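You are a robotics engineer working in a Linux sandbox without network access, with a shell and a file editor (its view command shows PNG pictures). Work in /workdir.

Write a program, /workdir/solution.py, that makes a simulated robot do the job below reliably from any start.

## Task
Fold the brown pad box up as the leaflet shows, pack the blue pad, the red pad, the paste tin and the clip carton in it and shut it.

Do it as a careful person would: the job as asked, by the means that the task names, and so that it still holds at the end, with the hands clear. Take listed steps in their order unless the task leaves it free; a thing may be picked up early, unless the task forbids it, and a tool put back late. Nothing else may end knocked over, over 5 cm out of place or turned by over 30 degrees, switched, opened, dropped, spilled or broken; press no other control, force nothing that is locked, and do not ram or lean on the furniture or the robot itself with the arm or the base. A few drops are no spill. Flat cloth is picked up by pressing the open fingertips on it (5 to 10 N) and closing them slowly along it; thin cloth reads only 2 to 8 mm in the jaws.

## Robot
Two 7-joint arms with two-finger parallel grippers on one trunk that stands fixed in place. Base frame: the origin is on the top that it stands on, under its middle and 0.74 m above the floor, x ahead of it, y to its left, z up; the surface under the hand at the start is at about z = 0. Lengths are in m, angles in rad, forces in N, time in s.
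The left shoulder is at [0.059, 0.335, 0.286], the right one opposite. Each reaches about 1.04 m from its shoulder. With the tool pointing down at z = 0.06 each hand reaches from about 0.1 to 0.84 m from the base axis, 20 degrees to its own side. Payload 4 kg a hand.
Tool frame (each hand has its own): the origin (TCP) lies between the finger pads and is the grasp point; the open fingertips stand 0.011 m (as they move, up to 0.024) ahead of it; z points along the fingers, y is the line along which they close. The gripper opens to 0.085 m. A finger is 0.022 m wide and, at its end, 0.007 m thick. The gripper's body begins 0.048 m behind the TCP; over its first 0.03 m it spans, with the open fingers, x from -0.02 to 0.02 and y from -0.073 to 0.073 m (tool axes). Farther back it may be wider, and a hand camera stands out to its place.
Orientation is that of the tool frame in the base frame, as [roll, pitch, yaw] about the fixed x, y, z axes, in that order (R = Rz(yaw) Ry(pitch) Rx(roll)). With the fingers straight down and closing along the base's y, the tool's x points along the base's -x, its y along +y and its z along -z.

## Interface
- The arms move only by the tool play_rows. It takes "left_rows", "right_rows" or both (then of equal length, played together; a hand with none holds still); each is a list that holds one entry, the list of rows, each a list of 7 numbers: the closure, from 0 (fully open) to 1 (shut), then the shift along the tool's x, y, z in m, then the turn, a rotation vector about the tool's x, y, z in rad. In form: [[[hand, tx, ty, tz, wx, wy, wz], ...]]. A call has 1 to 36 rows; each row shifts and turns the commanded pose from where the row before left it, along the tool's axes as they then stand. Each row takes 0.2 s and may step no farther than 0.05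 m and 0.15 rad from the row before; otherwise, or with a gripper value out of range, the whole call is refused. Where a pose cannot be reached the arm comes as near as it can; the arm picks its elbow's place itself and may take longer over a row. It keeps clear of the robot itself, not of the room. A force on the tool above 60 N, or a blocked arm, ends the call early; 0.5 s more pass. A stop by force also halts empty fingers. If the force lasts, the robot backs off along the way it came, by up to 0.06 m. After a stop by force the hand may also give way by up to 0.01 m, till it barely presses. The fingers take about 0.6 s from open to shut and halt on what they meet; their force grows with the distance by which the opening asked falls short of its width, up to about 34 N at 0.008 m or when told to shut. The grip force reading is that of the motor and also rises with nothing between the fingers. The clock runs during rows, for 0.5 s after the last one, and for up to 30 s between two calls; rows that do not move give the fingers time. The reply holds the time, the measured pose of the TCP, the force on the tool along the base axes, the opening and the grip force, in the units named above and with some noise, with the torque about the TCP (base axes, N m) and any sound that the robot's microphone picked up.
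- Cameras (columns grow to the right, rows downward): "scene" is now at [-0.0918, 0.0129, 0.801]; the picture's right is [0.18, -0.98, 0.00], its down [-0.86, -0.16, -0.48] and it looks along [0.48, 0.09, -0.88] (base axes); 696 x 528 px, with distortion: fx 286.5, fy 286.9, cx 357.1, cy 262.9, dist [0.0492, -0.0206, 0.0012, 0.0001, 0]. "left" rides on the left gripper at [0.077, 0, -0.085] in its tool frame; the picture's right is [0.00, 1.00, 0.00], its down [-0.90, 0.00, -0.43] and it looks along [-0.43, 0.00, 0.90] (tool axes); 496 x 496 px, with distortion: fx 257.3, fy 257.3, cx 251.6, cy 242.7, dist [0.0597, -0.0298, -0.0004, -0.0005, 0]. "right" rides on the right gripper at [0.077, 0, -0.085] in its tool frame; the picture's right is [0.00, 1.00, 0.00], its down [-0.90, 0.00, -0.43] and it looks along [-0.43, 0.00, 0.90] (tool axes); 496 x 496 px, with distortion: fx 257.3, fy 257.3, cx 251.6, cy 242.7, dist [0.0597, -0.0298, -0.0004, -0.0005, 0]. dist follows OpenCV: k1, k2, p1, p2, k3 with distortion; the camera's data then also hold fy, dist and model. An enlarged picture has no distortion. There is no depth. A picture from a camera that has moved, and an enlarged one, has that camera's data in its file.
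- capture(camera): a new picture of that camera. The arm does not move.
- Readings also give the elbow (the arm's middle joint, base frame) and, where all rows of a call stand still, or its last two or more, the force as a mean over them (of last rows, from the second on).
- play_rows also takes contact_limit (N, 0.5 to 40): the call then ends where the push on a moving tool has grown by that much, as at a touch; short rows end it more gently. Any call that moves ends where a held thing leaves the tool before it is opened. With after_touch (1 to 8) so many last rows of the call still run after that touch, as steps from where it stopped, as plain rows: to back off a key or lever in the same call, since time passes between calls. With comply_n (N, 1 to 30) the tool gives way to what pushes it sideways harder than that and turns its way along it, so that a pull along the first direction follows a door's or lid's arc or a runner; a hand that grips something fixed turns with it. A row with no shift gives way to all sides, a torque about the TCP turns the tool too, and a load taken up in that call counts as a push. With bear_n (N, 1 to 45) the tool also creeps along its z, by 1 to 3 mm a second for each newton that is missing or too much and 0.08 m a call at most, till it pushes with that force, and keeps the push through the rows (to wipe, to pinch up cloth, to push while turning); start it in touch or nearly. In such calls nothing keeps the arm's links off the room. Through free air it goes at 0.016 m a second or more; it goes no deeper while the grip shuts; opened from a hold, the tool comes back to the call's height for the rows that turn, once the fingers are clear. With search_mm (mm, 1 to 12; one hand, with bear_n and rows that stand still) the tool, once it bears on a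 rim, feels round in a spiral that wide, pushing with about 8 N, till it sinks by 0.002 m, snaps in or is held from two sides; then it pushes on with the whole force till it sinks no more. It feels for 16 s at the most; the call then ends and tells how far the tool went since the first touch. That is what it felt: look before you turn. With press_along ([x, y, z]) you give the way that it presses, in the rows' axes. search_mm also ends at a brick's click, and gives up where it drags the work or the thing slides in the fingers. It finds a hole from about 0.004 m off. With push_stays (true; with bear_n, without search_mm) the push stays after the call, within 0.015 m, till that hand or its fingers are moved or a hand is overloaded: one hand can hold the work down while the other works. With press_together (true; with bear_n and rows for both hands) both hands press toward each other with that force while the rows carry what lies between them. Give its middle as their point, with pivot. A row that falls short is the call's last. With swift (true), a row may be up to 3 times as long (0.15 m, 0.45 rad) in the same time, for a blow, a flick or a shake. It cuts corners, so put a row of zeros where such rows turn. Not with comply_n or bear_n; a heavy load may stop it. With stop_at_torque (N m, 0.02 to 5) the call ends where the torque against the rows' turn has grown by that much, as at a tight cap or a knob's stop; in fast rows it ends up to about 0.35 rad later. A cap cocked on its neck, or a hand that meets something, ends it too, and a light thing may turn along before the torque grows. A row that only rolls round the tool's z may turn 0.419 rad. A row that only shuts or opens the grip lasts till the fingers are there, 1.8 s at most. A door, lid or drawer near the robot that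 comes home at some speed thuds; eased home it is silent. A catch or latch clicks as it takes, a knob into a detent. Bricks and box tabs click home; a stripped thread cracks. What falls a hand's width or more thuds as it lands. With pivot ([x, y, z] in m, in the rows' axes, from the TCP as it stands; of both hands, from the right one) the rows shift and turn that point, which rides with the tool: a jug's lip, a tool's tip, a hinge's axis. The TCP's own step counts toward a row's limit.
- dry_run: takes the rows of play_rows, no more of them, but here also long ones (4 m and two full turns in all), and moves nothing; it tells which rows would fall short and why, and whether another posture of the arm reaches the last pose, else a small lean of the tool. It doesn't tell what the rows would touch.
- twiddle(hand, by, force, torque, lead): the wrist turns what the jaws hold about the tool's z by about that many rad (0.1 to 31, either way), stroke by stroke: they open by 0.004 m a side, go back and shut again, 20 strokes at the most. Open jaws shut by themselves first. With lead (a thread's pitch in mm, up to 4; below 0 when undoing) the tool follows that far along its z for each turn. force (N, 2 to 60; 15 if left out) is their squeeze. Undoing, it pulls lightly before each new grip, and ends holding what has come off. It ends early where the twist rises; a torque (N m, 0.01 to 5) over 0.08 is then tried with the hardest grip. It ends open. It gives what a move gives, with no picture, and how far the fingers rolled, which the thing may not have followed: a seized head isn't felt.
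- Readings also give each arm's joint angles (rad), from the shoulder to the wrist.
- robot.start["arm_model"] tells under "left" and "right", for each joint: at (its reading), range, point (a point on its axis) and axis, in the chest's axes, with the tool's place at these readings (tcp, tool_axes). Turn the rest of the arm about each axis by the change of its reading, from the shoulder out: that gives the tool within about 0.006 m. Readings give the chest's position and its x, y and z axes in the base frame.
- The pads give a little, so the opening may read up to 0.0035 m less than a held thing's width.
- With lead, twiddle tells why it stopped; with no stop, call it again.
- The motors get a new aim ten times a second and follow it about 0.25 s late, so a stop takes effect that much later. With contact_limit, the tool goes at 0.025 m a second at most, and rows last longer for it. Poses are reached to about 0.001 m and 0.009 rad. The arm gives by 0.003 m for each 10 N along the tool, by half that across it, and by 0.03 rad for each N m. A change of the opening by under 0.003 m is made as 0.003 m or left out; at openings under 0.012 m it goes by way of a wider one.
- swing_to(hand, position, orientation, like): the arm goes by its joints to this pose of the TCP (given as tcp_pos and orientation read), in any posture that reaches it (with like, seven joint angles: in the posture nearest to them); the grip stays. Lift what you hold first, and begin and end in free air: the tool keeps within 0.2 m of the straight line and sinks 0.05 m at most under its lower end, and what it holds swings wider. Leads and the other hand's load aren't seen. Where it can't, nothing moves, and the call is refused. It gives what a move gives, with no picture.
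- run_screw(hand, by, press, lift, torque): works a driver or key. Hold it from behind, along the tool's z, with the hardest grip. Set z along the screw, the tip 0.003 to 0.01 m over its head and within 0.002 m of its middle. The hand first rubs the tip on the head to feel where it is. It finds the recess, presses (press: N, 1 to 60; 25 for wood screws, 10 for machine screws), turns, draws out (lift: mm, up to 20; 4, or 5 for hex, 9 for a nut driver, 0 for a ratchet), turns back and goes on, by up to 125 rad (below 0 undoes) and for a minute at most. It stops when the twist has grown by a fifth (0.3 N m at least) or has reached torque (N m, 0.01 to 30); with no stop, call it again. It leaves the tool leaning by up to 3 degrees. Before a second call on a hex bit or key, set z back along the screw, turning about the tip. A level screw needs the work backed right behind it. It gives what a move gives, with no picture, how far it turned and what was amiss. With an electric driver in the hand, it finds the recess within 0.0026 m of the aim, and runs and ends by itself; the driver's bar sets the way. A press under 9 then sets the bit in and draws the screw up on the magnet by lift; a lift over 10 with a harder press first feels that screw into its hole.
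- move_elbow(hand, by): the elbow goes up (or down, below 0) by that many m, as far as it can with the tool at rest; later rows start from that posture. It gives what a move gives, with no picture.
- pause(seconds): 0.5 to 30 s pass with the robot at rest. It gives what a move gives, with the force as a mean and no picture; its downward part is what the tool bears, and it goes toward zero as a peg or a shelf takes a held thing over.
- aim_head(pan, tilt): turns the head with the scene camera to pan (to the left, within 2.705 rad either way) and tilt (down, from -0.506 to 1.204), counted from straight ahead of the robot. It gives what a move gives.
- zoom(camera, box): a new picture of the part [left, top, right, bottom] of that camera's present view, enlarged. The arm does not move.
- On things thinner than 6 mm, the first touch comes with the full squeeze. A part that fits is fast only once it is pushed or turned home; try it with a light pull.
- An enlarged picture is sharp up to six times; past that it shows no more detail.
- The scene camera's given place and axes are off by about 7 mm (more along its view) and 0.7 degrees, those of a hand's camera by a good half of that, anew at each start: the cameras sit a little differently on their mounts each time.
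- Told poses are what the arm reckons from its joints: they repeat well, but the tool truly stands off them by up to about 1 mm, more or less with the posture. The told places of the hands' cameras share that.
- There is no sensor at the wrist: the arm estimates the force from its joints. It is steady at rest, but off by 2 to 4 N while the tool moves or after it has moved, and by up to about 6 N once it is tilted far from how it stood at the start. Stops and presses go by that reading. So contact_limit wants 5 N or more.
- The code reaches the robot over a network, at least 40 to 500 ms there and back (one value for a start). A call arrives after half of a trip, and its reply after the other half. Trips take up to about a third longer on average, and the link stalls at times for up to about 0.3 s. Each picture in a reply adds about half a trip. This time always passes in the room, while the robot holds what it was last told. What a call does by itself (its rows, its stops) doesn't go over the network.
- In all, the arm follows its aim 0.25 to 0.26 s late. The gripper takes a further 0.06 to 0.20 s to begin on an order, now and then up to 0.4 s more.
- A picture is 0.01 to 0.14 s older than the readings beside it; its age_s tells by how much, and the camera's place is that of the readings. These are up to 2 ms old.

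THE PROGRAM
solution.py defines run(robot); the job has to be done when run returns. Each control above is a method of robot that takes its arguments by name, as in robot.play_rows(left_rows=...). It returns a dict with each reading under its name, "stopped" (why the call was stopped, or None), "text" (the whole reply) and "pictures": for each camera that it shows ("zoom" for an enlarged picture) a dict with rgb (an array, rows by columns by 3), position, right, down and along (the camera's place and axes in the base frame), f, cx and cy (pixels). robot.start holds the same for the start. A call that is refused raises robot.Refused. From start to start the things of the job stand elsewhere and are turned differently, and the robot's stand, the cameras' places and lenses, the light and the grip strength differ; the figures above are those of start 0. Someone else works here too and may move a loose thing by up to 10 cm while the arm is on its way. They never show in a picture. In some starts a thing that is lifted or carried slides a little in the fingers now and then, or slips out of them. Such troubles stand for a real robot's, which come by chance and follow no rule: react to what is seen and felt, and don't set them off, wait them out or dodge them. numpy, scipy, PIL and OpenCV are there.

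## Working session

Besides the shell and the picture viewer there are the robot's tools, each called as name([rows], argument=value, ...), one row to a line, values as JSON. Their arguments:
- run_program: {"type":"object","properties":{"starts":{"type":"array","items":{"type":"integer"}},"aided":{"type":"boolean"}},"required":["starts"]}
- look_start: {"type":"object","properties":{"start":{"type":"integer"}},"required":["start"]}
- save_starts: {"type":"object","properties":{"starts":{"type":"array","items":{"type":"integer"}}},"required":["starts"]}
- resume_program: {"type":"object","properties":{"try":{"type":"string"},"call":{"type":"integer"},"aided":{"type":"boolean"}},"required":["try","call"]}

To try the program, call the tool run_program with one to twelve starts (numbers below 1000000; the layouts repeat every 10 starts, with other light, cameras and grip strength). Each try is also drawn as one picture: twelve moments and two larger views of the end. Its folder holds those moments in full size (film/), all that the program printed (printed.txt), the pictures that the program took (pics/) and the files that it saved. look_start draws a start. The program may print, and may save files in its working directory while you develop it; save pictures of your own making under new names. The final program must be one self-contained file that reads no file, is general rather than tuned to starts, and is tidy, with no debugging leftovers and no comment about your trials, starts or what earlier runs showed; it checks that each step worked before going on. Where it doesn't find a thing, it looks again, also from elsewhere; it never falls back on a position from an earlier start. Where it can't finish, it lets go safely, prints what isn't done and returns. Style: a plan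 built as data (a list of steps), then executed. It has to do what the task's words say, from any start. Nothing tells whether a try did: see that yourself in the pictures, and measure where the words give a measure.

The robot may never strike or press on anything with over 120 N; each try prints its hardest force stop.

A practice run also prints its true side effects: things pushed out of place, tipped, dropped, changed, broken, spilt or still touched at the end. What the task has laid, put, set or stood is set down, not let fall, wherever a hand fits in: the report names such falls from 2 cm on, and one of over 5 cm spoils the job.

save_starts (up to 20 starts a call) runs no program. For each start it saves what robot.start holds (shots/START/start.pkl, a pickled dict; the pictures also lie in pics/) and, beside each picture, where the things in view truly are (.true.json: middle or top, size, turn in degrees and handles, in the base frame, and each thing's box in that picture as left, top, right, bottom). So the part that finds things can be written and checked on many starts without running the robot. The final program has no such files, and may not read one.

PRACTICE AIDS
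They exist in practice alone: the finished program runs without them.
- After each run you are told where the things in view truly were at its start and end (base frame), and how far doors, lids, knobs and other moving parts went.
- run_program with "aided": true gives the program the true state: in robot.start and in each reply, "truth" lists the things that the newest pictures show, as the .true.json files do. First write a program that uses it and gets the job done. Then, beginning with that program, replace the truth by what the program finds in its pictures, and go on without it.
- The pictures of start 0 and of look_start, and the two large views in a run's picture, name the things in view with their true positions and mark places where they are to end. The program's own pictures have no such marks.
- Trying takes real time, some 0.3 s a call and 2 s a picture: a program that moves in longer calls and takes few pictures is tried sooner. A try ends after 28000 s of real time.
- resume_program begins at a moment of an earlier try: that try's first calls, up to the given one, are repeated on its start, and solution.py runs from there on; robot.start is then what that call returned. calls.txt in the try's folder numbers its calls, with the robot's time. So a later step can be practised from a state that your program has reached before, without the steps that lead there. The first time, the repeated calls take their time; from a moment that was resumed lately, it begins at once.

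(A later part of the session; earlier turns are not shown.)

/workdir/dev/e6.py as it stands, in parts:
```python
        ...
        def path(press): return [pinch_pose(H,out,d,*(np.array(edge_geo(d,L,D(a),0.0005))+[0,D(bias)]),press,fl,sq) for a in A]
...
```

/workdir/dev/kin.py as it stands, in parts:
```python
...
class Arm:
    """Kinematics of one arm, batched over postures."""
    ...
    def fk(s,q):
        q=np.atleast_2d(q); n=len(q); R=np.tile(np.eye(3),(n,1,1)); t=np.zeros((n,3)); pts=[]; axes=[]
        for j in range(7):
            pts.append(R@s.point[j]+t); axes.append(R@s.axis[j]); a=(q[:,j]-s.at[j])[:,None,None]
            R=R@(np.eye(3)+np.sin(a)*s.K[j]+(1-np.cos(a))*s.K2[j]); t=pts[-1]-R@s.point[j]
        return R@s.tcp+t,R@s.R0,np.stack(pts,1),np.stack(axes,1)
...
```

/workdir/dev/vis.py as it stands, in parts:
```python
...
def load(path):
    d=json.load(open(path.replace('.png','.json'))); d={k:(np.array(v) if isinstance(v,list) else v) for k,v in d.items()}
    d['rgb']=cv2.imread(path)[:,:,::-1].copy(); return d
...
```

run_program(starts=[0], aided=true)

```text
start 0: the program ran to its end; ended at 139 s after 41 calls; force stops 0; side effects: pad box is still touched; picture: runs/021_start0/film.png
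truly, at the start (base frame, m): brown pad box middle [0.308, -0.007, 0.002], turned 77.0 degrees; blue pad middle [0.428, 0.268, 0.021], turned 95.0 degrees; brown pad box inside top [0.307, -0.006, 0.003], turned 77.0 degrees; red pad middle [0.351, 0.264, 0.021], turned 90.0 degrees; paste tin middle [0.272, 0.261, 0.023], turned 101.0 degrees; clip carton middle [0.197, 0.257, 0.023], turned 97.0 degrees; brown pad box front wall middle [0.392, -0.026, 0.002], turned to -0.0 degrees (shut 90.0, open 0.0); brown pad box wall top middle [0.416, -0.032, 0.002], turned to -0.0 degrees (shut 90.0, open 0.0); brown pad box inner wall middle [0.44, -0.038, 0.002], turned to -0.0 degrees (shut 90.0, open 0.0); brown pad box right front ear middle [0.426, 0.11, 0.002], turned to -0.0 degrees (shut 90.0, open 0.0); brown pad box left front ear middle [0.362, -0.164, 0.002], turned to -0.0 degrees (shut 90.0, open 0.0); brown pad box right side middle [0.341, 0.13, 0.002], turned to 0.0 degrees (shut 90.0, open 0.0); brown pad box back wall middle [0.225, 0.013, 0.002], turned to -0.0 degrees (shut 90.0, open 0.0); brown pad box left side middle [0.276, -0.143, 0.002], turned to 0.0 degrees (shut 90.0, open 0.0); brown pad box right back ear middle [0.258, 0.15, 0.002], turned to 0.0 degrees (shut 90.0, open 0.0); brown pad box left back ear middle [0.193, -0.124, 0.002], turned to 0.0 degrees (shut 90.0, open 0.0)
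truly, at the end (base frame, m): brown pad box middle [0.309, -0.006, 0.002], turned 77.0 degrees; blue pad middle [0.428, 0.268, 0.021], turned 95.0 degrees; brown pad box inside top [0.307, -0.006, 0.003], turned 77.0 degrees; red pad middle [0.351, 0.264, 0.021], turned 90.0 degrees; paste tin middle [0.272, 0.261, 0.023], turned 101.0 degrees; clip carton middle [0.197, 0.257, 0.023], turned 97.0 degrees; brown pad box left side middle [0.28, -0.124, 0.023], turned to 83.9 degrees (shut 90.0, open 0.0); brown pad box left back ear middle [0.197, -0.114, 0.022], turned to -24.8 degrees (shut 90.0, open 0.0); brown pad box left front ear middle [0.361, -0.155, 0.022], turned to -24.8 degrees (shut 90.0, open 0.0); brown pad box back wall middle [0.225, 0.014, 0.002], turned to 0.1 degrees (shut 90.0, open 0.0); brown pad box front wall middle [0.392, -0.026, 0.002], turned to 0.0 degrees (shut 90.0, open 0.0); brown pad box wall top middle [0.416, -0.032, 0.002], turned to -0.0 degrees (shut 90.0, open 0.0); brown pad box inner wall middle [0.44, -0.037, 0.002], turned to -0.0 degrees (shut 90.0, open 0.0); brown pad box left lid wing middle [0.114, -0.093, 0.002], turned to -0.0 degrees (shut 90.0, open 0.0); brown pad box lid middle [0.147, 0.033, 0.002], turned to -0.1 degrees (shut 90.0, open 0.0); brown pad box right side middle [0.341, 0.131, 0.002], turned to 0.2 degrees (shut 90.0, open 0.0)
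truly, parts that move: brown pad box front wall turns from 90 (shut) to 0 (open) degrees: -0 at the start, -0 to -0 on the way, 0 at the end; brown pad box wall top turns from 90 (shut) to 0 (open) degrees: -0 at the start, -0 to -0 on the way, -0 at the end; brown pad box inner wall turns from 90 (shut) to 0 (open) degrees: -0 at the start, -0 to -0 on the way, -0 at the end; brown pad box right front ear turns from 90 (shut) to 0 (open) degrees: -0 at the start, -0 to -0 on the way, 0 at the end; brown pad box left front ear turns from 90 (shut) to 0 (open) degrees: -0 at the start, -31.3 to -0 on the way, -24.8 at the end; brown pad box right side turns from 90 (shut) to 0 (open) degrees: 0 at the start, 0 to 0.2 on the way, 0.2 at the end; brown pad box back wall turns from 90 (shut) to 0 (open) degrees: -0 at the start, -0 to 0.2 on the way, 0.1 at the end; brown pad box left side turns from 90 (shut) to 0 (open) degrees: 0 at the start, 0 to 148.5 on the way, 83.9 at the end
 30.7] w 0.0000
 touch   [-0.0] dp 5.7 0.9 F 11 5 w 0.0 g 25 [0.308, -0.007] 77.0 0 t 12
 30      [23.5] dp 5.5 -1.5 F 10 -2 w 0.0 g 25 [0.308, -0.006] 77.0 0 t 14
 60      [44.2] dp 5.2 0.7 F 12 3 w 0.0 g 25 [0.308, -0.006] 76.0 0 t 16
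 90      [83.3] dp 2.3 9.2 F 7 32 w 0.0 g 25 [0.308, -0.006] 76.0 0 t 18
 to110   [105.0] dp -3.2 9.6 F -1 25 w 0.0 g 26 [0.308, -0.006] 76.0 0 t 20
 rest    [49.3] dp -0.2 -0.1 F 1 -0 w 0.0 g 25 [0.308, -0.006] 77.0 0 t 21
 +8s     [49.3] dp -0.2 -0.0 F 0 -0 w 0.0 g 25 [0.308, -0.006] 76.0 0 t 30
 to130   [124.9] dp 1.8 0.3 F 4 2 w 0.0 g 25 [0.308, -0.006] 76.0 0 t 32
 rest    [64.9] dp -0.1 0.3 F 1 -0 w 0.0 g 26 [0.308, -0.006] 76.0 0 t 34
 +8s     [64.7] dp -0.4 0.2 F 0 -0 w 0.0 g 25 [0.308, -0.006] 76.0 0 t 43
 to150   [138.2] dp 1.9 2.7 F 8 10 w 0.0 g 25 [0.308, -0.006] 76.0 0 t 45
 rest    [72.8] dp -0.3 0.1 F 0 -0 w 0.0 g 26 [0.308, -0.006] 76.0 0 t 48
 +8s     [72.6] dp -0.5 -0.0 F 0 -0 w 0.0 g 25 [0.309, -0.007] 76.0 0 t 56
 to165   [143.3] dp 2.7 6.7 F 10 17 w 0.0 g 26 [0.309, -0.007] 76.0 0 t 59
 rest    [78.7] dp 0.3 0.3 F 1 0 w 0.0 g 25 [0.309, -0.007] 76.0 0 t 62
 +8s     [78.5] dp -0.1 0.2 F 0 0 w 0.0 g 25 [0.309, -0.007] 76.0 0 t 70
 to178   [148.5] dp 2.4 10.5 F 10 28 w 0.0 g 25 [0.309, -0.007] 76.0 0 t 73
 rest    [84.2] dp 0.1 0.4 F 0 -0 w 0.0 g 25 [0.309, -0.007] 76.0 0 t 76
 +8s     [84.0] dp -0.2 0.3 F -0 -0 w 0.0 g 25 [0.309, -0.007] 76.0 0 t 85
travel left 0 [ 1.25  0.21  0.68  2.52  0.05  0.11 -1.98] room 0.151 lim 0.00 miss 0.0546
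travel right 0 [-0.29  0.68 -1.39  2.31  1.04  0.68  2.68] room 0.162 lim 0.11 miss 0.0000
 hold right p[ 0.2893 -0.0856  0.028 ] dp(mm)[0.1 0.4 9.9] dR 0.006 F[-1.3 -4.6 31.7] w 0.0000
 touch   [0.2] dp 12.8 95.4 F 1 1 w 0.0 g 28 [0.309, -0.007] 76.0 0 t 101
 30      [0.2] dp 13.2 95.1 F -0 -0 w 0.0 g 27 [0.309, -0.006] 76.0 0 t 103
 60      [0.2] dp 13.0 95.3 F -1 1 w 0.0 g 27 [0.309, -0.006] 76.0 0 t 105
 90      [0.2] dp 12.6 95.0 F 1 3 w 0.0 g 27 [0.309, -0.006] 76.0 0 t 107
 to178   [0.2] dp 12.9 95.4 F 1 2 w 0.0 g 27 [0.309, -0.006] 76.0 0 t 110
 held    [0.2] dp 12.8 95.4 F 1 2 w 0.0 g 28 [0.309, -0.006] 77.0 0 t 125
 rest    [0.2] dp 13.0 95.9 F -1 1 w 0.0 g 27 [0.309, -0.006] 77.0 0 t 128
 +8s     [0.2] dp 12.7 95.5 F -2 -0 w 0.0 g 27 [0.309, -0.006] 77.0 0 t 137
front_wall=0 wall_top=-0 inner_wall=-0 right_front_ear=0 left_front_ear=-25 right_side=0 back_wall=0 left_side=84 right_back_ear=0 left_back_ear=-25 left_lid_wing=-0 lid=-0 lid_flap=0 right_lid_wing=-0
```

```bash
cd /workdir; ls shots; ls shots/3 shots/3/* | head -30; python3 -c "
import json,glob
for f in sorted(glob.glob('shots/3/**/*.true.json',recursive=True))[:3]:
    t=json.load(open(f)); print(f); print(json.dumps(t)[:1500])
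"; cat dev/vis.py; python3 -c "import matplotlib; print(matplotlib.__version__)"; python3 -c "import numba" ; which gcc g++ cc
```

```text
0
1
10
11
12
13
14
15
16
17
18
19
2
3
4
5
6
7
8
9
shots/3/start.pkl

shots/3:
pics
start.pkl

shots/3/pics:
000_left.json
000_left.png
000_left.true.json
000_right.json
000_right.png
000_right.true.json
000_scene.json
000_scene.png
000_scene.true.json
shots/3/pics/000_left.true.json
{"time_s": 0.0, "things": [{"name": "brown pad box", "centre": [0.077, -0.127, 0.002], "size": [0.238, 0.128, 0.003], "yaw": 51.0, "tilt": 0, "foot_top_z": [0.0, 0.003]}, {"name": "blue pad", "centre": [0.344, -0.049, 0.021], "size": [0.098, 0.045, 0.018], "yaw": 51.0, "tilt": 0, "foot_top_z": [0.012, 0.03], "box": [31, 52, 132, 138]}, {"name": "brown pad box inside", "top": [0.075, -0.126, 0.003], "size": [0.211, 0.091], "yaw": 51.0}, {"name": "red pad", "centre": [0.286, 0.001, 0.021], "size": [0.098, 0.045, 0.018], "yaw": 46.0, "tilt": 0, "foot_top_z": [0.012, 0.03], "box": [66, -19, 168, 76]}, {"name": "paste tin", "centre": [0.226, 0.053, 0.023], "size": [0.044, 0.044, 0.022], "yaw": 57.0, "tilt": 0, "foot_top_z": [0.012, 0.034]}, {"name": "clip carton", "centre": [0.169, 0.102, 0.023], "size": [0.07, 0.036, 0.022], "yaw": 53.0, "tilt": 0, "foot_top_z": [0.012, 0.034]}, {"name": "pad kit board", "centre": [0.256, 0.027, 0.006], "size": [0.14, 0.32, 0.012], "yaw": 49.0, "tilt": 0, "foot_top_z": [0.0, 0.012], "box": [4, -19, 252, 173]}, {"name": "brown pad box right front ear", "centre": [0.233, -0.073, 0.002], "handles": [[0.247, -0.089, 0.002]], "moves": "turns", "axis": [-0.62, -0.78, 0.0], "pivot": [0.212, -0.055, 0.002], "now": -0.0, "shut_open": [90.0, 0.0], "box": [17, -16, 44, -1]}, {"name": "brown pad box right side", "centre": [0.165, -0.018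, 0.002], "moves": "turns", "axis": [0.78, -0.62, 0.0], "pivot": [0.151, -0.035, 0.002], "now": 0.0, "shut_open": [90.0, 0.0
shots/3/pics/000_right.true.json
{"time_s": 0.0, "things": [{"name": "brown pad box", "centre": [0.077, -0.127, 0.002], "size": [0.238, 0.128, 0.003], "yaw": 51.0, "tilt": 0, "foot_top_z": [0.0, 0.003]}, {"name": "blue pad", "centre": [0.344, -0.049, 0.021], "size": [0.098, 0.045, 0.018], "yaw": 51.0, "tilt": 0, "foot_top_z": [0.012, 0.03]}, {"name": "brown pad box inside", "top": [0.075, -0.126, 0.003], "size": [0.211, 0.091], "yaw": 51.0}, {"name": "red pad", "centre": [0.286, 0.001, 0.021], "size": [0.098, 0.045, 0.018], "yaw": 46.0, "tilt": 0, "foot_top_z": [0.012, 0.03]}, {"name": "paste tin", "centre": [0.226, 0.053, 0.023], "size": [0.044, 0.044, 0.022], "yaw": 57.0, "tilt": 0, "foot_top_z": [0.012, 0.034]}, {"name": "clip carton", "centre": [0.169, 0.102, 0.023], "size": [0.07, 0.036, 0.022], "yaw": 53.0, "tilt": 0, "foot_top_z": [0.012, 0.034]}, {"name": "pad kit board", "centre": [0.256, 0.027, 0.006], "size": [0.14, 0.32, 0.012], "yaw": 49.0, "tilt": 0, "foot_top_z": [0.0, 0.012]}, {"name": "brown pad box right front ear", "centre": [0.233, -0.073, 0.002], "handles": [[0.247, -0.089, 0.002]], "moves": "turns", "axis": [-0.62, -0.78, 0.0], "pivot": [0.212, -0.055, 0.002], "now": -0.0, "shut_open": [90.0, 0.0]}, {"name": "brown pad box right side", "centre": [0.165, -0.018, 0.002], "moves": "turns", "axis": [0.78, -0.62, 0.0], "pivot": [0.151, -0.035, 0.002], "now": 0.0, "shut_open": [90.0, 0.0]}, {"name": "brown pad box right back ear", "centre": [0.098, 0.035, 0.002], "handles": [[0.081, 0.043, 0.
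shots/3/pics/000_scene.true.json
{"time_s": 0.0, "things": [{"name": "brown pad box", "centre": [0.077, -0.127, 0.002], "size": [0.238, 0.128, 0.003], "yaw": 51.0, "tilt": 0, "foot_top_z": [0.0, 0.003], "box": [335, 267, 447, 361]}, {"name": "blue pad", "centre": [0.344, -0.049, 0.021], "size": [0.098, 0.045, 0.018], "yaw": 51.0, "tilt": 0, "foot_top_z": [0.012, 0.03], "box": [327, 205, 361, 229]}, {"name": "brown pad box inside", "top": [0.075, -0.126, 0.003], "size": [0.211, 0.091], "yaw": 51.0}, {"name": "red pad", "centre": [0.286, 0.001, 0.021], "size": [0.098, 0.045, 0.018], "yaw": 46.0, "tilt": 0, "foot_top_z": [0.012, 0.03], "box": [312, 226, 345, 252]}, {"name": "paste tin", "centre": [0.226, 0.053, 0.023], "size": [0.044, 0.044, 0.022], "yaw": 57.0, "tilt": 0, "foot_top_z": [0.012, 0.034], "box": [300, 253, 319, 272]}, {"name": "clip carton", "centre": [0.169, 0.102, 0.023], "size": [0.07, 0.036, 0.022], "yaw": 53.0, "tilt": 0, "foot_top_z": [0.012, 0.034], "box": [275, 273, 309, 300]}, {"name": "pad kit board", "centre": [0.256, 0.027, 0.006], "size": [0.14, 0.32, 0.012], "yaw": 49.0, "tilt": 0, "foot_top_z": [0.0, 0.012], "box": [260, 195, 374, 319]}, {"name": "brown pad box right front ear", "centre": [0.233, -0.073, 0.002], "handles": [[0.247, -0.089, 0.002]], "moves": "turns", "axis": [-0.62, -0.78, 0.0], "pivot": [0.212, -0.055, 0.002], "now": -0.0, "shut_open": [90.0, 0.0], "box": [347, 246, 370, 268]}, {"name": "brown pad box right side", "centre": [0.165, -0.018, 0.002], "moves": "turns", 
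import json, cv2, numpy as np
def load(path):
    d=json.load(open(path.replace('.png','.json'))); d={k:(np.array(v) if isinstance(v,list) else v) for k,v in d.items()}
    d['rgb']=cv2.imread(path)[:,:,::-1].copy(); return d
def project(pic,P):
    P=np.asarray(P,float)-pic['position']; z=P@pic['along']; x=(P@pic['right'])/z; y=(P@pic['down'])/z
    if pic.get('dist') is not None:
        k1,k2,p1,p2,k3=pic['dist']; r=x*x+y*y; s=1+k1*r+k2*r*r+k3*r**3
        x,y=x*s+2*p1*x*y+p2*(r+2*x*x), y*s+p1*(r+2*y*y)+2*p2*x*y
    return np.stack([pic['f']*x+pic['cx'],pic.get('fy',pic['f'])*y+pic['cy']],-1)
def ray(pic,uv):
    K=np.array([[pic['f'],0,pic['cx']],[0,pic.get('fy',pic['f']),pic['cy']],[0,0,1]])
    n=cv2.undistortPoints(np.array(uv,float).reshape(-1,1,2),K,pic.get('dist')).reshape(-1,2)
    d=n[:,:1]*pic['right']+n[:,1:]*pic['down']+pic['along']; return d/np.linalg.norm(d,axis=1,keepdims=True)
def ortho(pic,o,ex,ey,xr,yr,res):
    xs=np.arange(xr[0],xr[1],res); ys=np.arange(yr[0],yr[1],res); X,Y=np.meshgrid(xs,ys)
    P=np.asarray(o)+X[...,None]*ex+Y[...,None]*ey; uv=project(pic,P).astype(np.float32)
    return cv2.remap(pic['rgb'],uv[...,0],uv[...,1],cv2.INTER_CUBIC)Traceback (most recent call last):
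  File "<string>", line 1, in <module>
    import matplotlib; print(matplotlib.__version__)
    ^^^^^^^^^^^^^^^^^
ModuleNotFoundError: No module named 'matplotlib'
Traceback (most recent call last):
  File "<string>", line 1, in <module>
    import numba
ModuleNotFoundError: No module named 'numba'
which: no gcc in (/usr/local/sbin:/usr/local/bin:/usr/sbin:/usr/bin:/sbin:/bin)
which: no g++ in (/usr/local/sbin:/usr/local/bin:/usr/sbin:/usr/bin:/sbin:/bin)
which: no cc in (/usr/local/sbin:/usr/local/bin:/usr/sbin:/usr/bin:/sbin:/bin)
```

```bash
cd /workdir; cat > dev/maps.py <<'EOF'
import json,cv2,numpy as np,sys
sys.path.insert(0,'dev')
import vis
PAN=[[(-.064,-.119),(.064,-.119),(.064,.119),(-.064,.119)],[(.064,-.12),(.1075,-.12),(.1075,.12),(.064,.12)],[(.1075,-.116),(.1545,-.113),(.1545,.113),(.1075,.116)],[(-.064,-.119),(-.107,-.119),(-.107,.119),(-.064,.119)],[(-.107,-.1145),(-.2245,-.1145),(-.2245,.1145),(-.107,.1145)],[(-.2245,-.109),(-.259,-.098),(-.259,.098),(-.2245,.109)]]
for s in (1,-1):
    PAN+=[[(-.061,s*.119),(.061,s*.119),(.061,s*.161),(-.061,s*.161)],[(.061,s*.122),(.116,s*.122),(.116,s*.15),(.096,s*.1595),(.061,s*.1595)],[(-.061,s*.122),(-.1105,s*.122),(-.1105,s*.15),(-.09,s*.1595),(-.061,s*.1595)],[(-.112,s*.1145),(-.151,s*.1495),(-.204,s*.1495),(-.217,s*.1145)]]
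S=500
def px(p): p=np.asarray(p,float); return np.stack([(0.5-p[...,1])*S,(0.55-p[...,0])*S],-1).round().astype(np.int32)
def rect(t):
    a=np.deg2rad(t['yaw']); R=np.array([[np.cos(a),-np.sin(a)],[np.sin(a),np.cos(a)]]); w,h=t['size'][:2]
    return np.array([(-w,-h),(w,-h),(w,h),(-w,h)])/2@R.T+t['centre'][:2]
def draw(n):
    T={t['name']:t for t in json.load(open(f'shots/{n}/pics/000_scene.true.json'))['things']}
    im=np.full((550,550,3),255,np.uint8)
    if n%10 in (3,5,7,8): cv2.polylines(im,[px([(-0.1,0.585),(0.485,0),(-0.1,-0.585)])],False,(0,0,0),1)
    else: cv2.polylines(im,[px([(-0.5,0.39),(0.485,0.39),(0.485,-0.6)])],False,(0,0,0),1)
    t=T['brown pad box']; a=np.deg2rad(t['yaw']-90); R=np.array([[np.cos(a),-np.sin(a)],[np.sin(a),np.cos(a)]])
    for p in PAN: cv2.polylines(im,[px(np.array(p)@R.T+t['centre'][:2])],True,(30,90,160),1)
    for k,t in T.items():
        if 'size' in t and 'centre' in t and 'pad box' not in k: cv2.polylines(im,[px(rect(t))],True,(200,80,0),1); 
    for c,r in (((0,0),.045),((.06,.335),.046),((.06,-.335),.046)): cv2.circle(im,tuple(px(c).tolist()),int(r*S),(0,0,200),2)
    for c in ((.06,.335),(.06,-.335)): cv2.circle(im,tuple(px(c).tolist()),int(.23*S),(180,180,255),1)
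    cv2.putText(im,str(n),(10,25),0,0.8,(0,0,0),2); return im
if __name__=='__main__':
    ims=[draw(n) for n in (3,5,7,0,6,1)]
    cv2.imwrite('dev/m.png',np.vstack([np.hstack(ims[:3]),np.hstack(ims[3:])]))
    for n in range(10):
        T={t['name']:t for t in json.load(open(f'shots/{n}/pics/000_scene.true.json'))['things']}
        print(n,[(k,t.get('centre'),t.get('size'),t.get('yaw')) for k,t in T.items() if 'pad box' not in k and k not in ('blue pad','red pad','paste tin','clip carton')])
EOF
python3 dev/maps.py
```

```text
0 []
1 [('pad kit board', [0.305, 0.282, 0.006], [0.14, 0.32, 0.012], 89.0)]
2 []
3 [('pad kit board', [0.256, 0.027, 0.006], [0.14, 0.32, 0.012], 49.0)]
4 [('pad kit board', [0.314, 0.244, 0.006], [0.14, 0.32, 0.012], 87.0)]
5 [('pad kit board', [0.243, 0.028, 0.006], [0.14, 0.32, 0.012], 39.0)]
6 []
7 [('pad kit board', [0.268, 0.035, 0.006], [0.14, 0.32, 0.012], 48.0)]
8 [('pad kit board', [0.27, 0.05, 0.006], [0.14, 0.32, 0.012], 50.0)]
9 [('pad kit board', [0.315, 0.253, 0.006], [0.14, 0.32, 0.012], 97.0)]
```

View /workdir/dev/m.png

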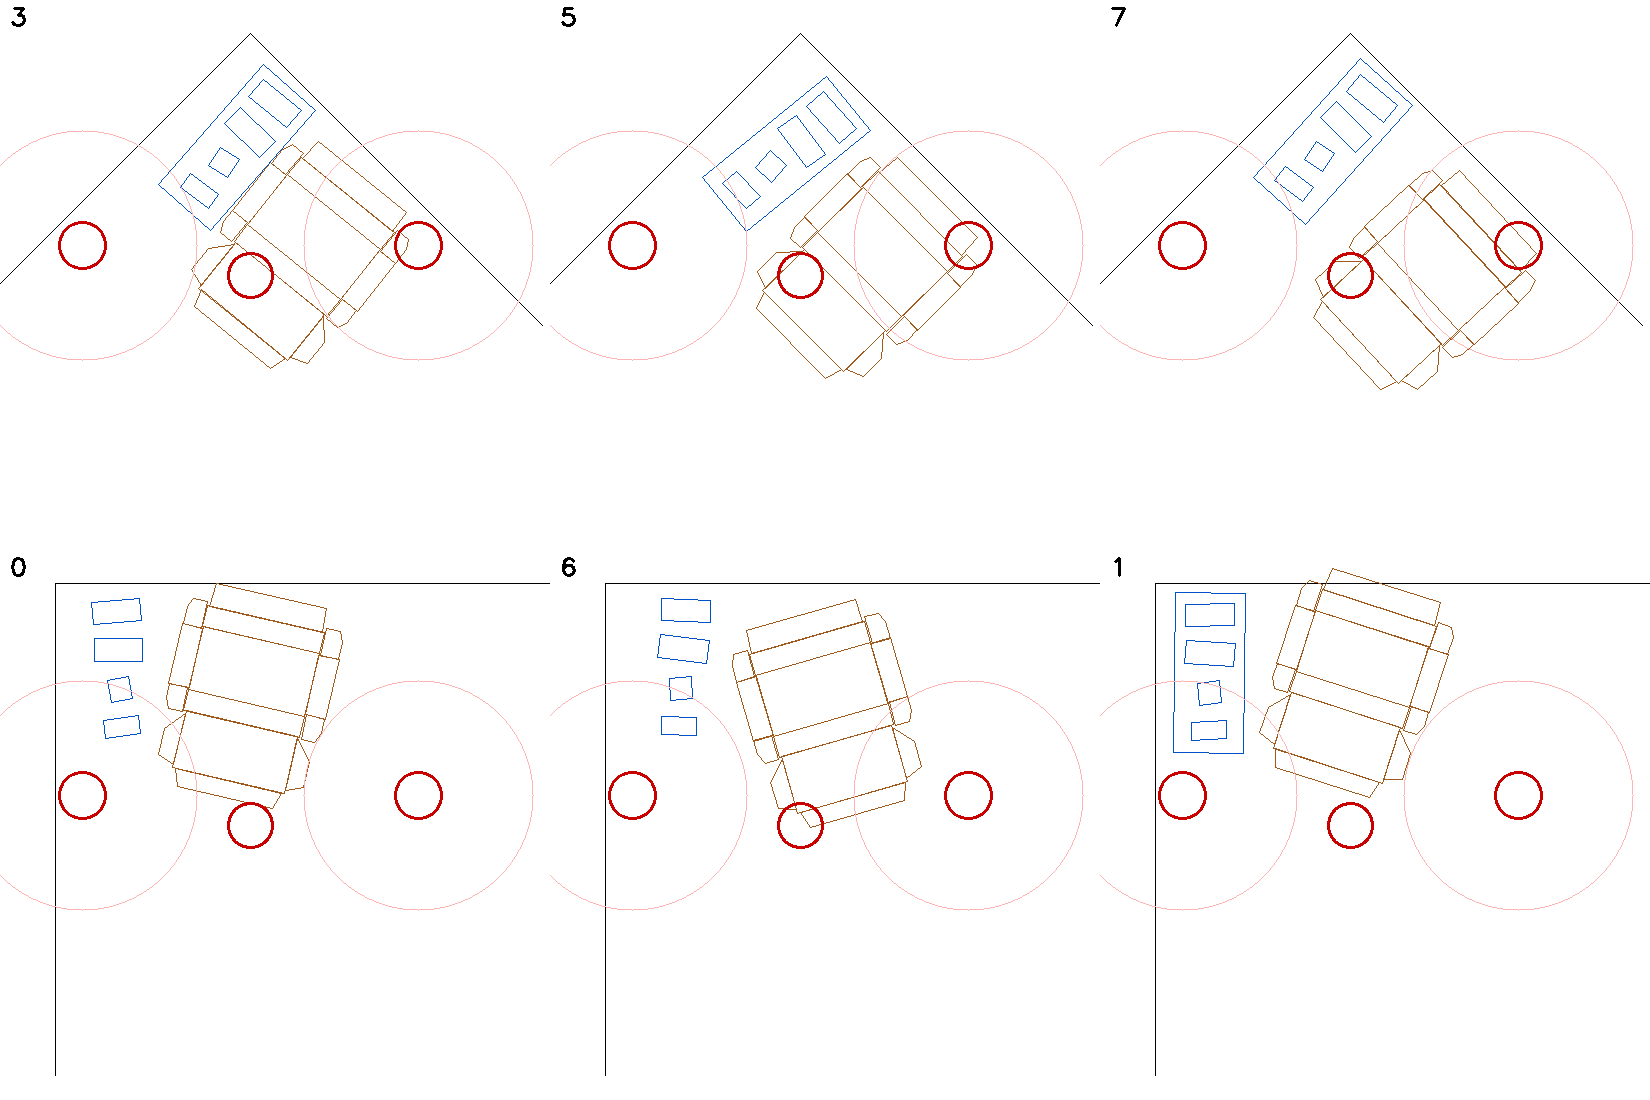

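```bash
cd /workdir; python3 -c "
import pickle,numpy as np
np.set_printoptions(precision=4,suppress=True,linewidth=150)
for n in (0,3):
    s=pickle.load(open(f'shots/{n}/start.pkl','rb'))
    print({k:v for k,v in s.items() if k not in ('pictures','arm_model','text','truth')} if n==3 else '')
    for h in ('left','right'):
        m=s['arm_model'][h]
        if n==0:
            for k in m: print(h,k,np.array(m[k]).tolist() if not isinstance(m[k],str) else m[k])
import sys; sys.path.insert(0,'dev')
exec(open('dev/lib0.py').read()); exec(open('dev/kin.py').read())
for h in ('left','right'):
    A=Arm(s['arm_model'][h],np.array(s['chest position'])); P,R,pts,ax=A.fk(np.zeros(7)); print(h,P,R,pts,ax,sep='\n')
print(s['text'][:1500])
"; grep -h -i "refused\|short" runs/*/printed.txt | sort | uniq -c | sort -rn | head -12 | cut -c1-330
```

```text
left at [-0.1398, 0.31416, 0.55868, 1.63677, -0.17296, 1.24093, -2.40873]
left range [[-3.05433, 3.05433], [-2.19911, 2.19911], [-3.05433, 3.05433], [0.03491, 2.53073], [-3.05433, 3.05433], [-2.04204, 2.04204], [-3.05433, 3.05433]]
left point [[0.06, 0.33, -0.1283], [0.0593, 0.3353, 0.0], [0.1227, 0.3507, 0.2001], [0.191, 0.3549, 0.3992], [0.3415, 0.4819, 0.3306], [0.4161, 0.5488, 0.2963], [0.4161, 0.5488, 0.1288]]
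left axis [[0.0, 0.0, -1.0], [-0.1394, 0.9902, 0.0], [0.3059, 0.0431, 0.9511], [-0.6175, 0.7694, 0.1638], [0.703, 0.6331, -0.324], [-0.669, 0.7433, 0.0009], [-0.0007, 0.0006, -1.0]]
left slides [False, False, False, False, False, False, False]
left tcp [0.416, 0.5489, -0.0132]
left tool_axes [[-1.0, 0.0, 0.0007], [0.0, 1.0, 0.0006], [-0.0007, 0.0006, -1.0]]
right at [0.7388, 0.32585, -0.05236, 1.41843, 0.01745, 1.39766, 2.34974]
right range [[-3.05433, 3.05433], [-2.19911, 2.19911], [-3.05433, 3.05433], [0.03491, 2.53073], [-3.05433, 3.05433], [-2.04204, 2.04204], [-3.05433, 3.05433]]
right point [[0.06, -0.33, -0.1283], [0.0636, -0.334, 0.0], [0.1177, -0.2933, 0.1993], [0.163, -0.2435, 0.3988], [0.3028, -0.093, 0.363], [0.376, -0.0187, 0.3448], [0.3759, -0.0185, 0.1773]]
right axis [[0.0, 0.0, 1.0], [-0.6734, 0.7393, 0.0], [-0.2366, -0.2155, -0.9474], [-0.7091, 0.7049, 0.0167], [-0.6925, -0.7006, 0.1721], [-0.7113, 0.7029, -0.0004], [-0.0004, 0.0001, 1.0]]
right slides [False, False, False, False, False, False, False]
right tcp [0.376, -0.0186, 0.0353]
right tool_axes [[-1.0, 0.0006, -0.0004], [0.0006, 1.0, -0.0001], [0.0004, -0.0001, -1.0]]
{'stopped': None, 't': 0.0, 'left_tcp_pos': [0.4434, 0.1228, 0.2398], 'left_orientation': [3.142, 0.0, -3.14], 'left_contact_force': [0.0, 0.0, 0.0], 'left_moment': [0.0, 0.0, 0.0], 'left_gripper_width': 0.0851, 'left_grip_force': 0.0, 'left_joint angles': [0.08, 0.431, -0.599, 1.618, 0.258, 1.173, 2.405], 'left_elbow': [0.2331, 0.323, 0.67], 'right_tcp_pos': [0.5496, -0.3689, 0.2535], 'right_orientation': [3.141, 0.0, 3.141], 'right_contact_force': [0.0, 0.0, 0.0], 'right_moment': [0.0, 0.0, 0.0], 'right_gripper_width': 0.0851, 'right_grip_force': 0.0, 'right_joint angles': [0.552, 0.665, 1.141, 1.438, -0.602, 1.421, -2.546], 'right_elbow':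 [0.29, -0.199, 0.6141], 'chest position': [0.0, -0.0001, 0.2858], 'chest axes': [[1.0, 0.0002, 0.0], [-0.0002, 1.0, 0.0], [0.0, 0.0, 1.0]], 'head pan, tilt': [-0.155, 1.183]}
left
[[0.0599 0.3287 1.3304]]
[[[-1.     -0.0001 -0.0001]
  [ 0.0001 -1.     -0.    ]
  [-0.0001 -0.      1.    ]]]
[[[0.06   0.3299 0.1575]
  [0.06   0.3353 0.2858]
  [0.06   0.3416 0.4962]
  [0.06   0.3353 0.7066]
  [0.06   0.3289 0.915 ]
  [0.06   0.3287 1.0209]
  [0.06   0.3286 1.1884]]]
[[[ 0.      0.     -1.    ]
  [ 0.      1.      0.    ]
  [ 0.      0.      1.    ]
  [-0.      1.      0.    ]
  [ 0.0001 -0.      1.    ]
  [ 0.      1.     -0.    ]
  [-0.0001 -0.      1.    ]]]
right
[[ 0.0599 -0.3288  1.3305]]
[[[-1.     -0.0001 -0.    ]
  [ 0.0001 -1.      0.0001]
  [-0.      0.0001  1.    ]]]
[[[ 0.06   -0.3301  0.1575]
  [ 0.06   -0.3355  0.2858]
  [ 0.0599 -0.3418  0.4962]
  [ 0.06   -0.3354  0.7066]
  [ 0.06   -0.329   0.915 ]
  [ 0.06   -0.3288  1.021 ]
  [ 0.0599 -0.3287  1.1884]]]
[[[ 0.      0.      1.    ]
  [-0.      1.      0.    ]
  [ 0.0001 -0.     -1.    ]
  [-0.0001  1.     -0.    ]
  [-0.     -0.0001 -1.    ]
  [-0.      1.     -0.0001]
  [ 0.     -0.0001 -1.    ]]]
t: 0.0
left_tcp_pos: [0.4434, 0.1228, 0.2398]
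left_orientation: [3.142, 0.0, -3.14]
left_contact_force: [0.0, 0.0, 0.0]
left_moment: [0.0, 0.0, 0.0]
left_gripper_width: 0.0851
left_grip_force: 0.0
left_joint angles: [0.08, 0.431, -0.599, 1.618, 0.258, 1.173, 2.405]
left_elbow: [0.2331, 0.323, 0.67]
right_tcp_pos: [0.5496, -0.3689, 0.2535]
right_orientation: [3.141, 0.0, 3.141]
right_contact_force: [0.0, 0.0, 0.0]
right_moment: [0.0, 0.0, 0.0]
right_gripper_width: 0.0851
right_grip_force: 0.0
right_joint angles: [0.552, 0.665, 1.141, 1.438, -0.602, 1.421, -2.546]
right_elbow: [0.29, -0.199, 0.6141]
chest position: [0.0, -0.0001, 0.2858]
chest axes: [[1.0, 0.0002, 0.0], [-0.0002, 1.0, 0.0], [0.0, 0.0, 1.0]]
head pan, tilt: [-0.155, 1.183]
     20   refused it found no way there; nothing moved
      1 left hand would fall short: row 24, 25, 26, 27, 28, 29, 30, 31, 32, 33, 34, 35, 36 (row 24: the arm would meet the robot's body; short by 0.007 m and 0.0 rad; no clear posture reaches the last pose from here)
      1 left hand would fall short: row 13, 14, 15, 16, 17, 18, 19, 20, 21, 22, 23, 24, 25, 26, 27, 28, 29, 30, 31 (row 13: the arm would meet the robot's body; short by 0.01 m and 0.0 rad; no clear posture reaches the last pose from here; it does with the tool turned by [0.192, -0.192, 0.0] rad about the base axes)
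      1 90 0.15 0 left hand would fall short: row 1 (row 1: the arm would meet the robot's body; short by 0.179 m and 1.431 rad; another posture of the arm reaches the last pose)
      1 90 0.15 -0.3 left hand would fall short: row 1 (row 1: the arm would meet the robot's body; short by 0.359 m and 1.571 rad; another posture of the arm reaches the last pose)
      1 90 0.1 0 left hand would fall short: row 1 (row 1: the arm would meet the robot's body; short by 0.212 m and 1.466 rad; another posture of the arm reaches the last pose)
      1 90 0.1 -0.2 left hand would fall short: row 1 (row 1: the arm would meet the robot's body; short by 0.302 m and 1.571 rad; another posture of the arm reaches the last pose)
      1 90 0.1 -0.1 left hand would fall short: row 1 (row 1: the arm would meet the robot's body; short by 0.248 m and 1.571 rad; another posture of the arm reaches the last pose)
      1 90 0.07 0 left hand would fall short: row 1 (row 1: the arm would meet the robot's body; short by 0.248 m and 1.571 rad; another posture of the arm reaches the last pose)
      1 90 0.06 -0.23 left hand would fall short: row 1 (row 1: the arm would meet the robot's body; short by 0.343 m and 1.571 rad; no clear posture reaches the last pose from here; it does with the tool turned by [-0.192, -0.192, 0.0] rad about the base axes)
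      1 90 0.05 -0.1 left hand would fall short: row 1 (row 1: the arm would meet the robot's body; short by 0.281 m and 1.571 rad; another posture of the arm reaches the last pose)
      1 90 0.0 -0.1 left hand would fall short: row 1 (row 1: the arm would meet the robot's body; short by 0.318 m and 1.571 rad; no clear posture reaches the last pose from here; it does with the tool turned by [0.0, 0.262, 0.0] rad about the base axes)
```

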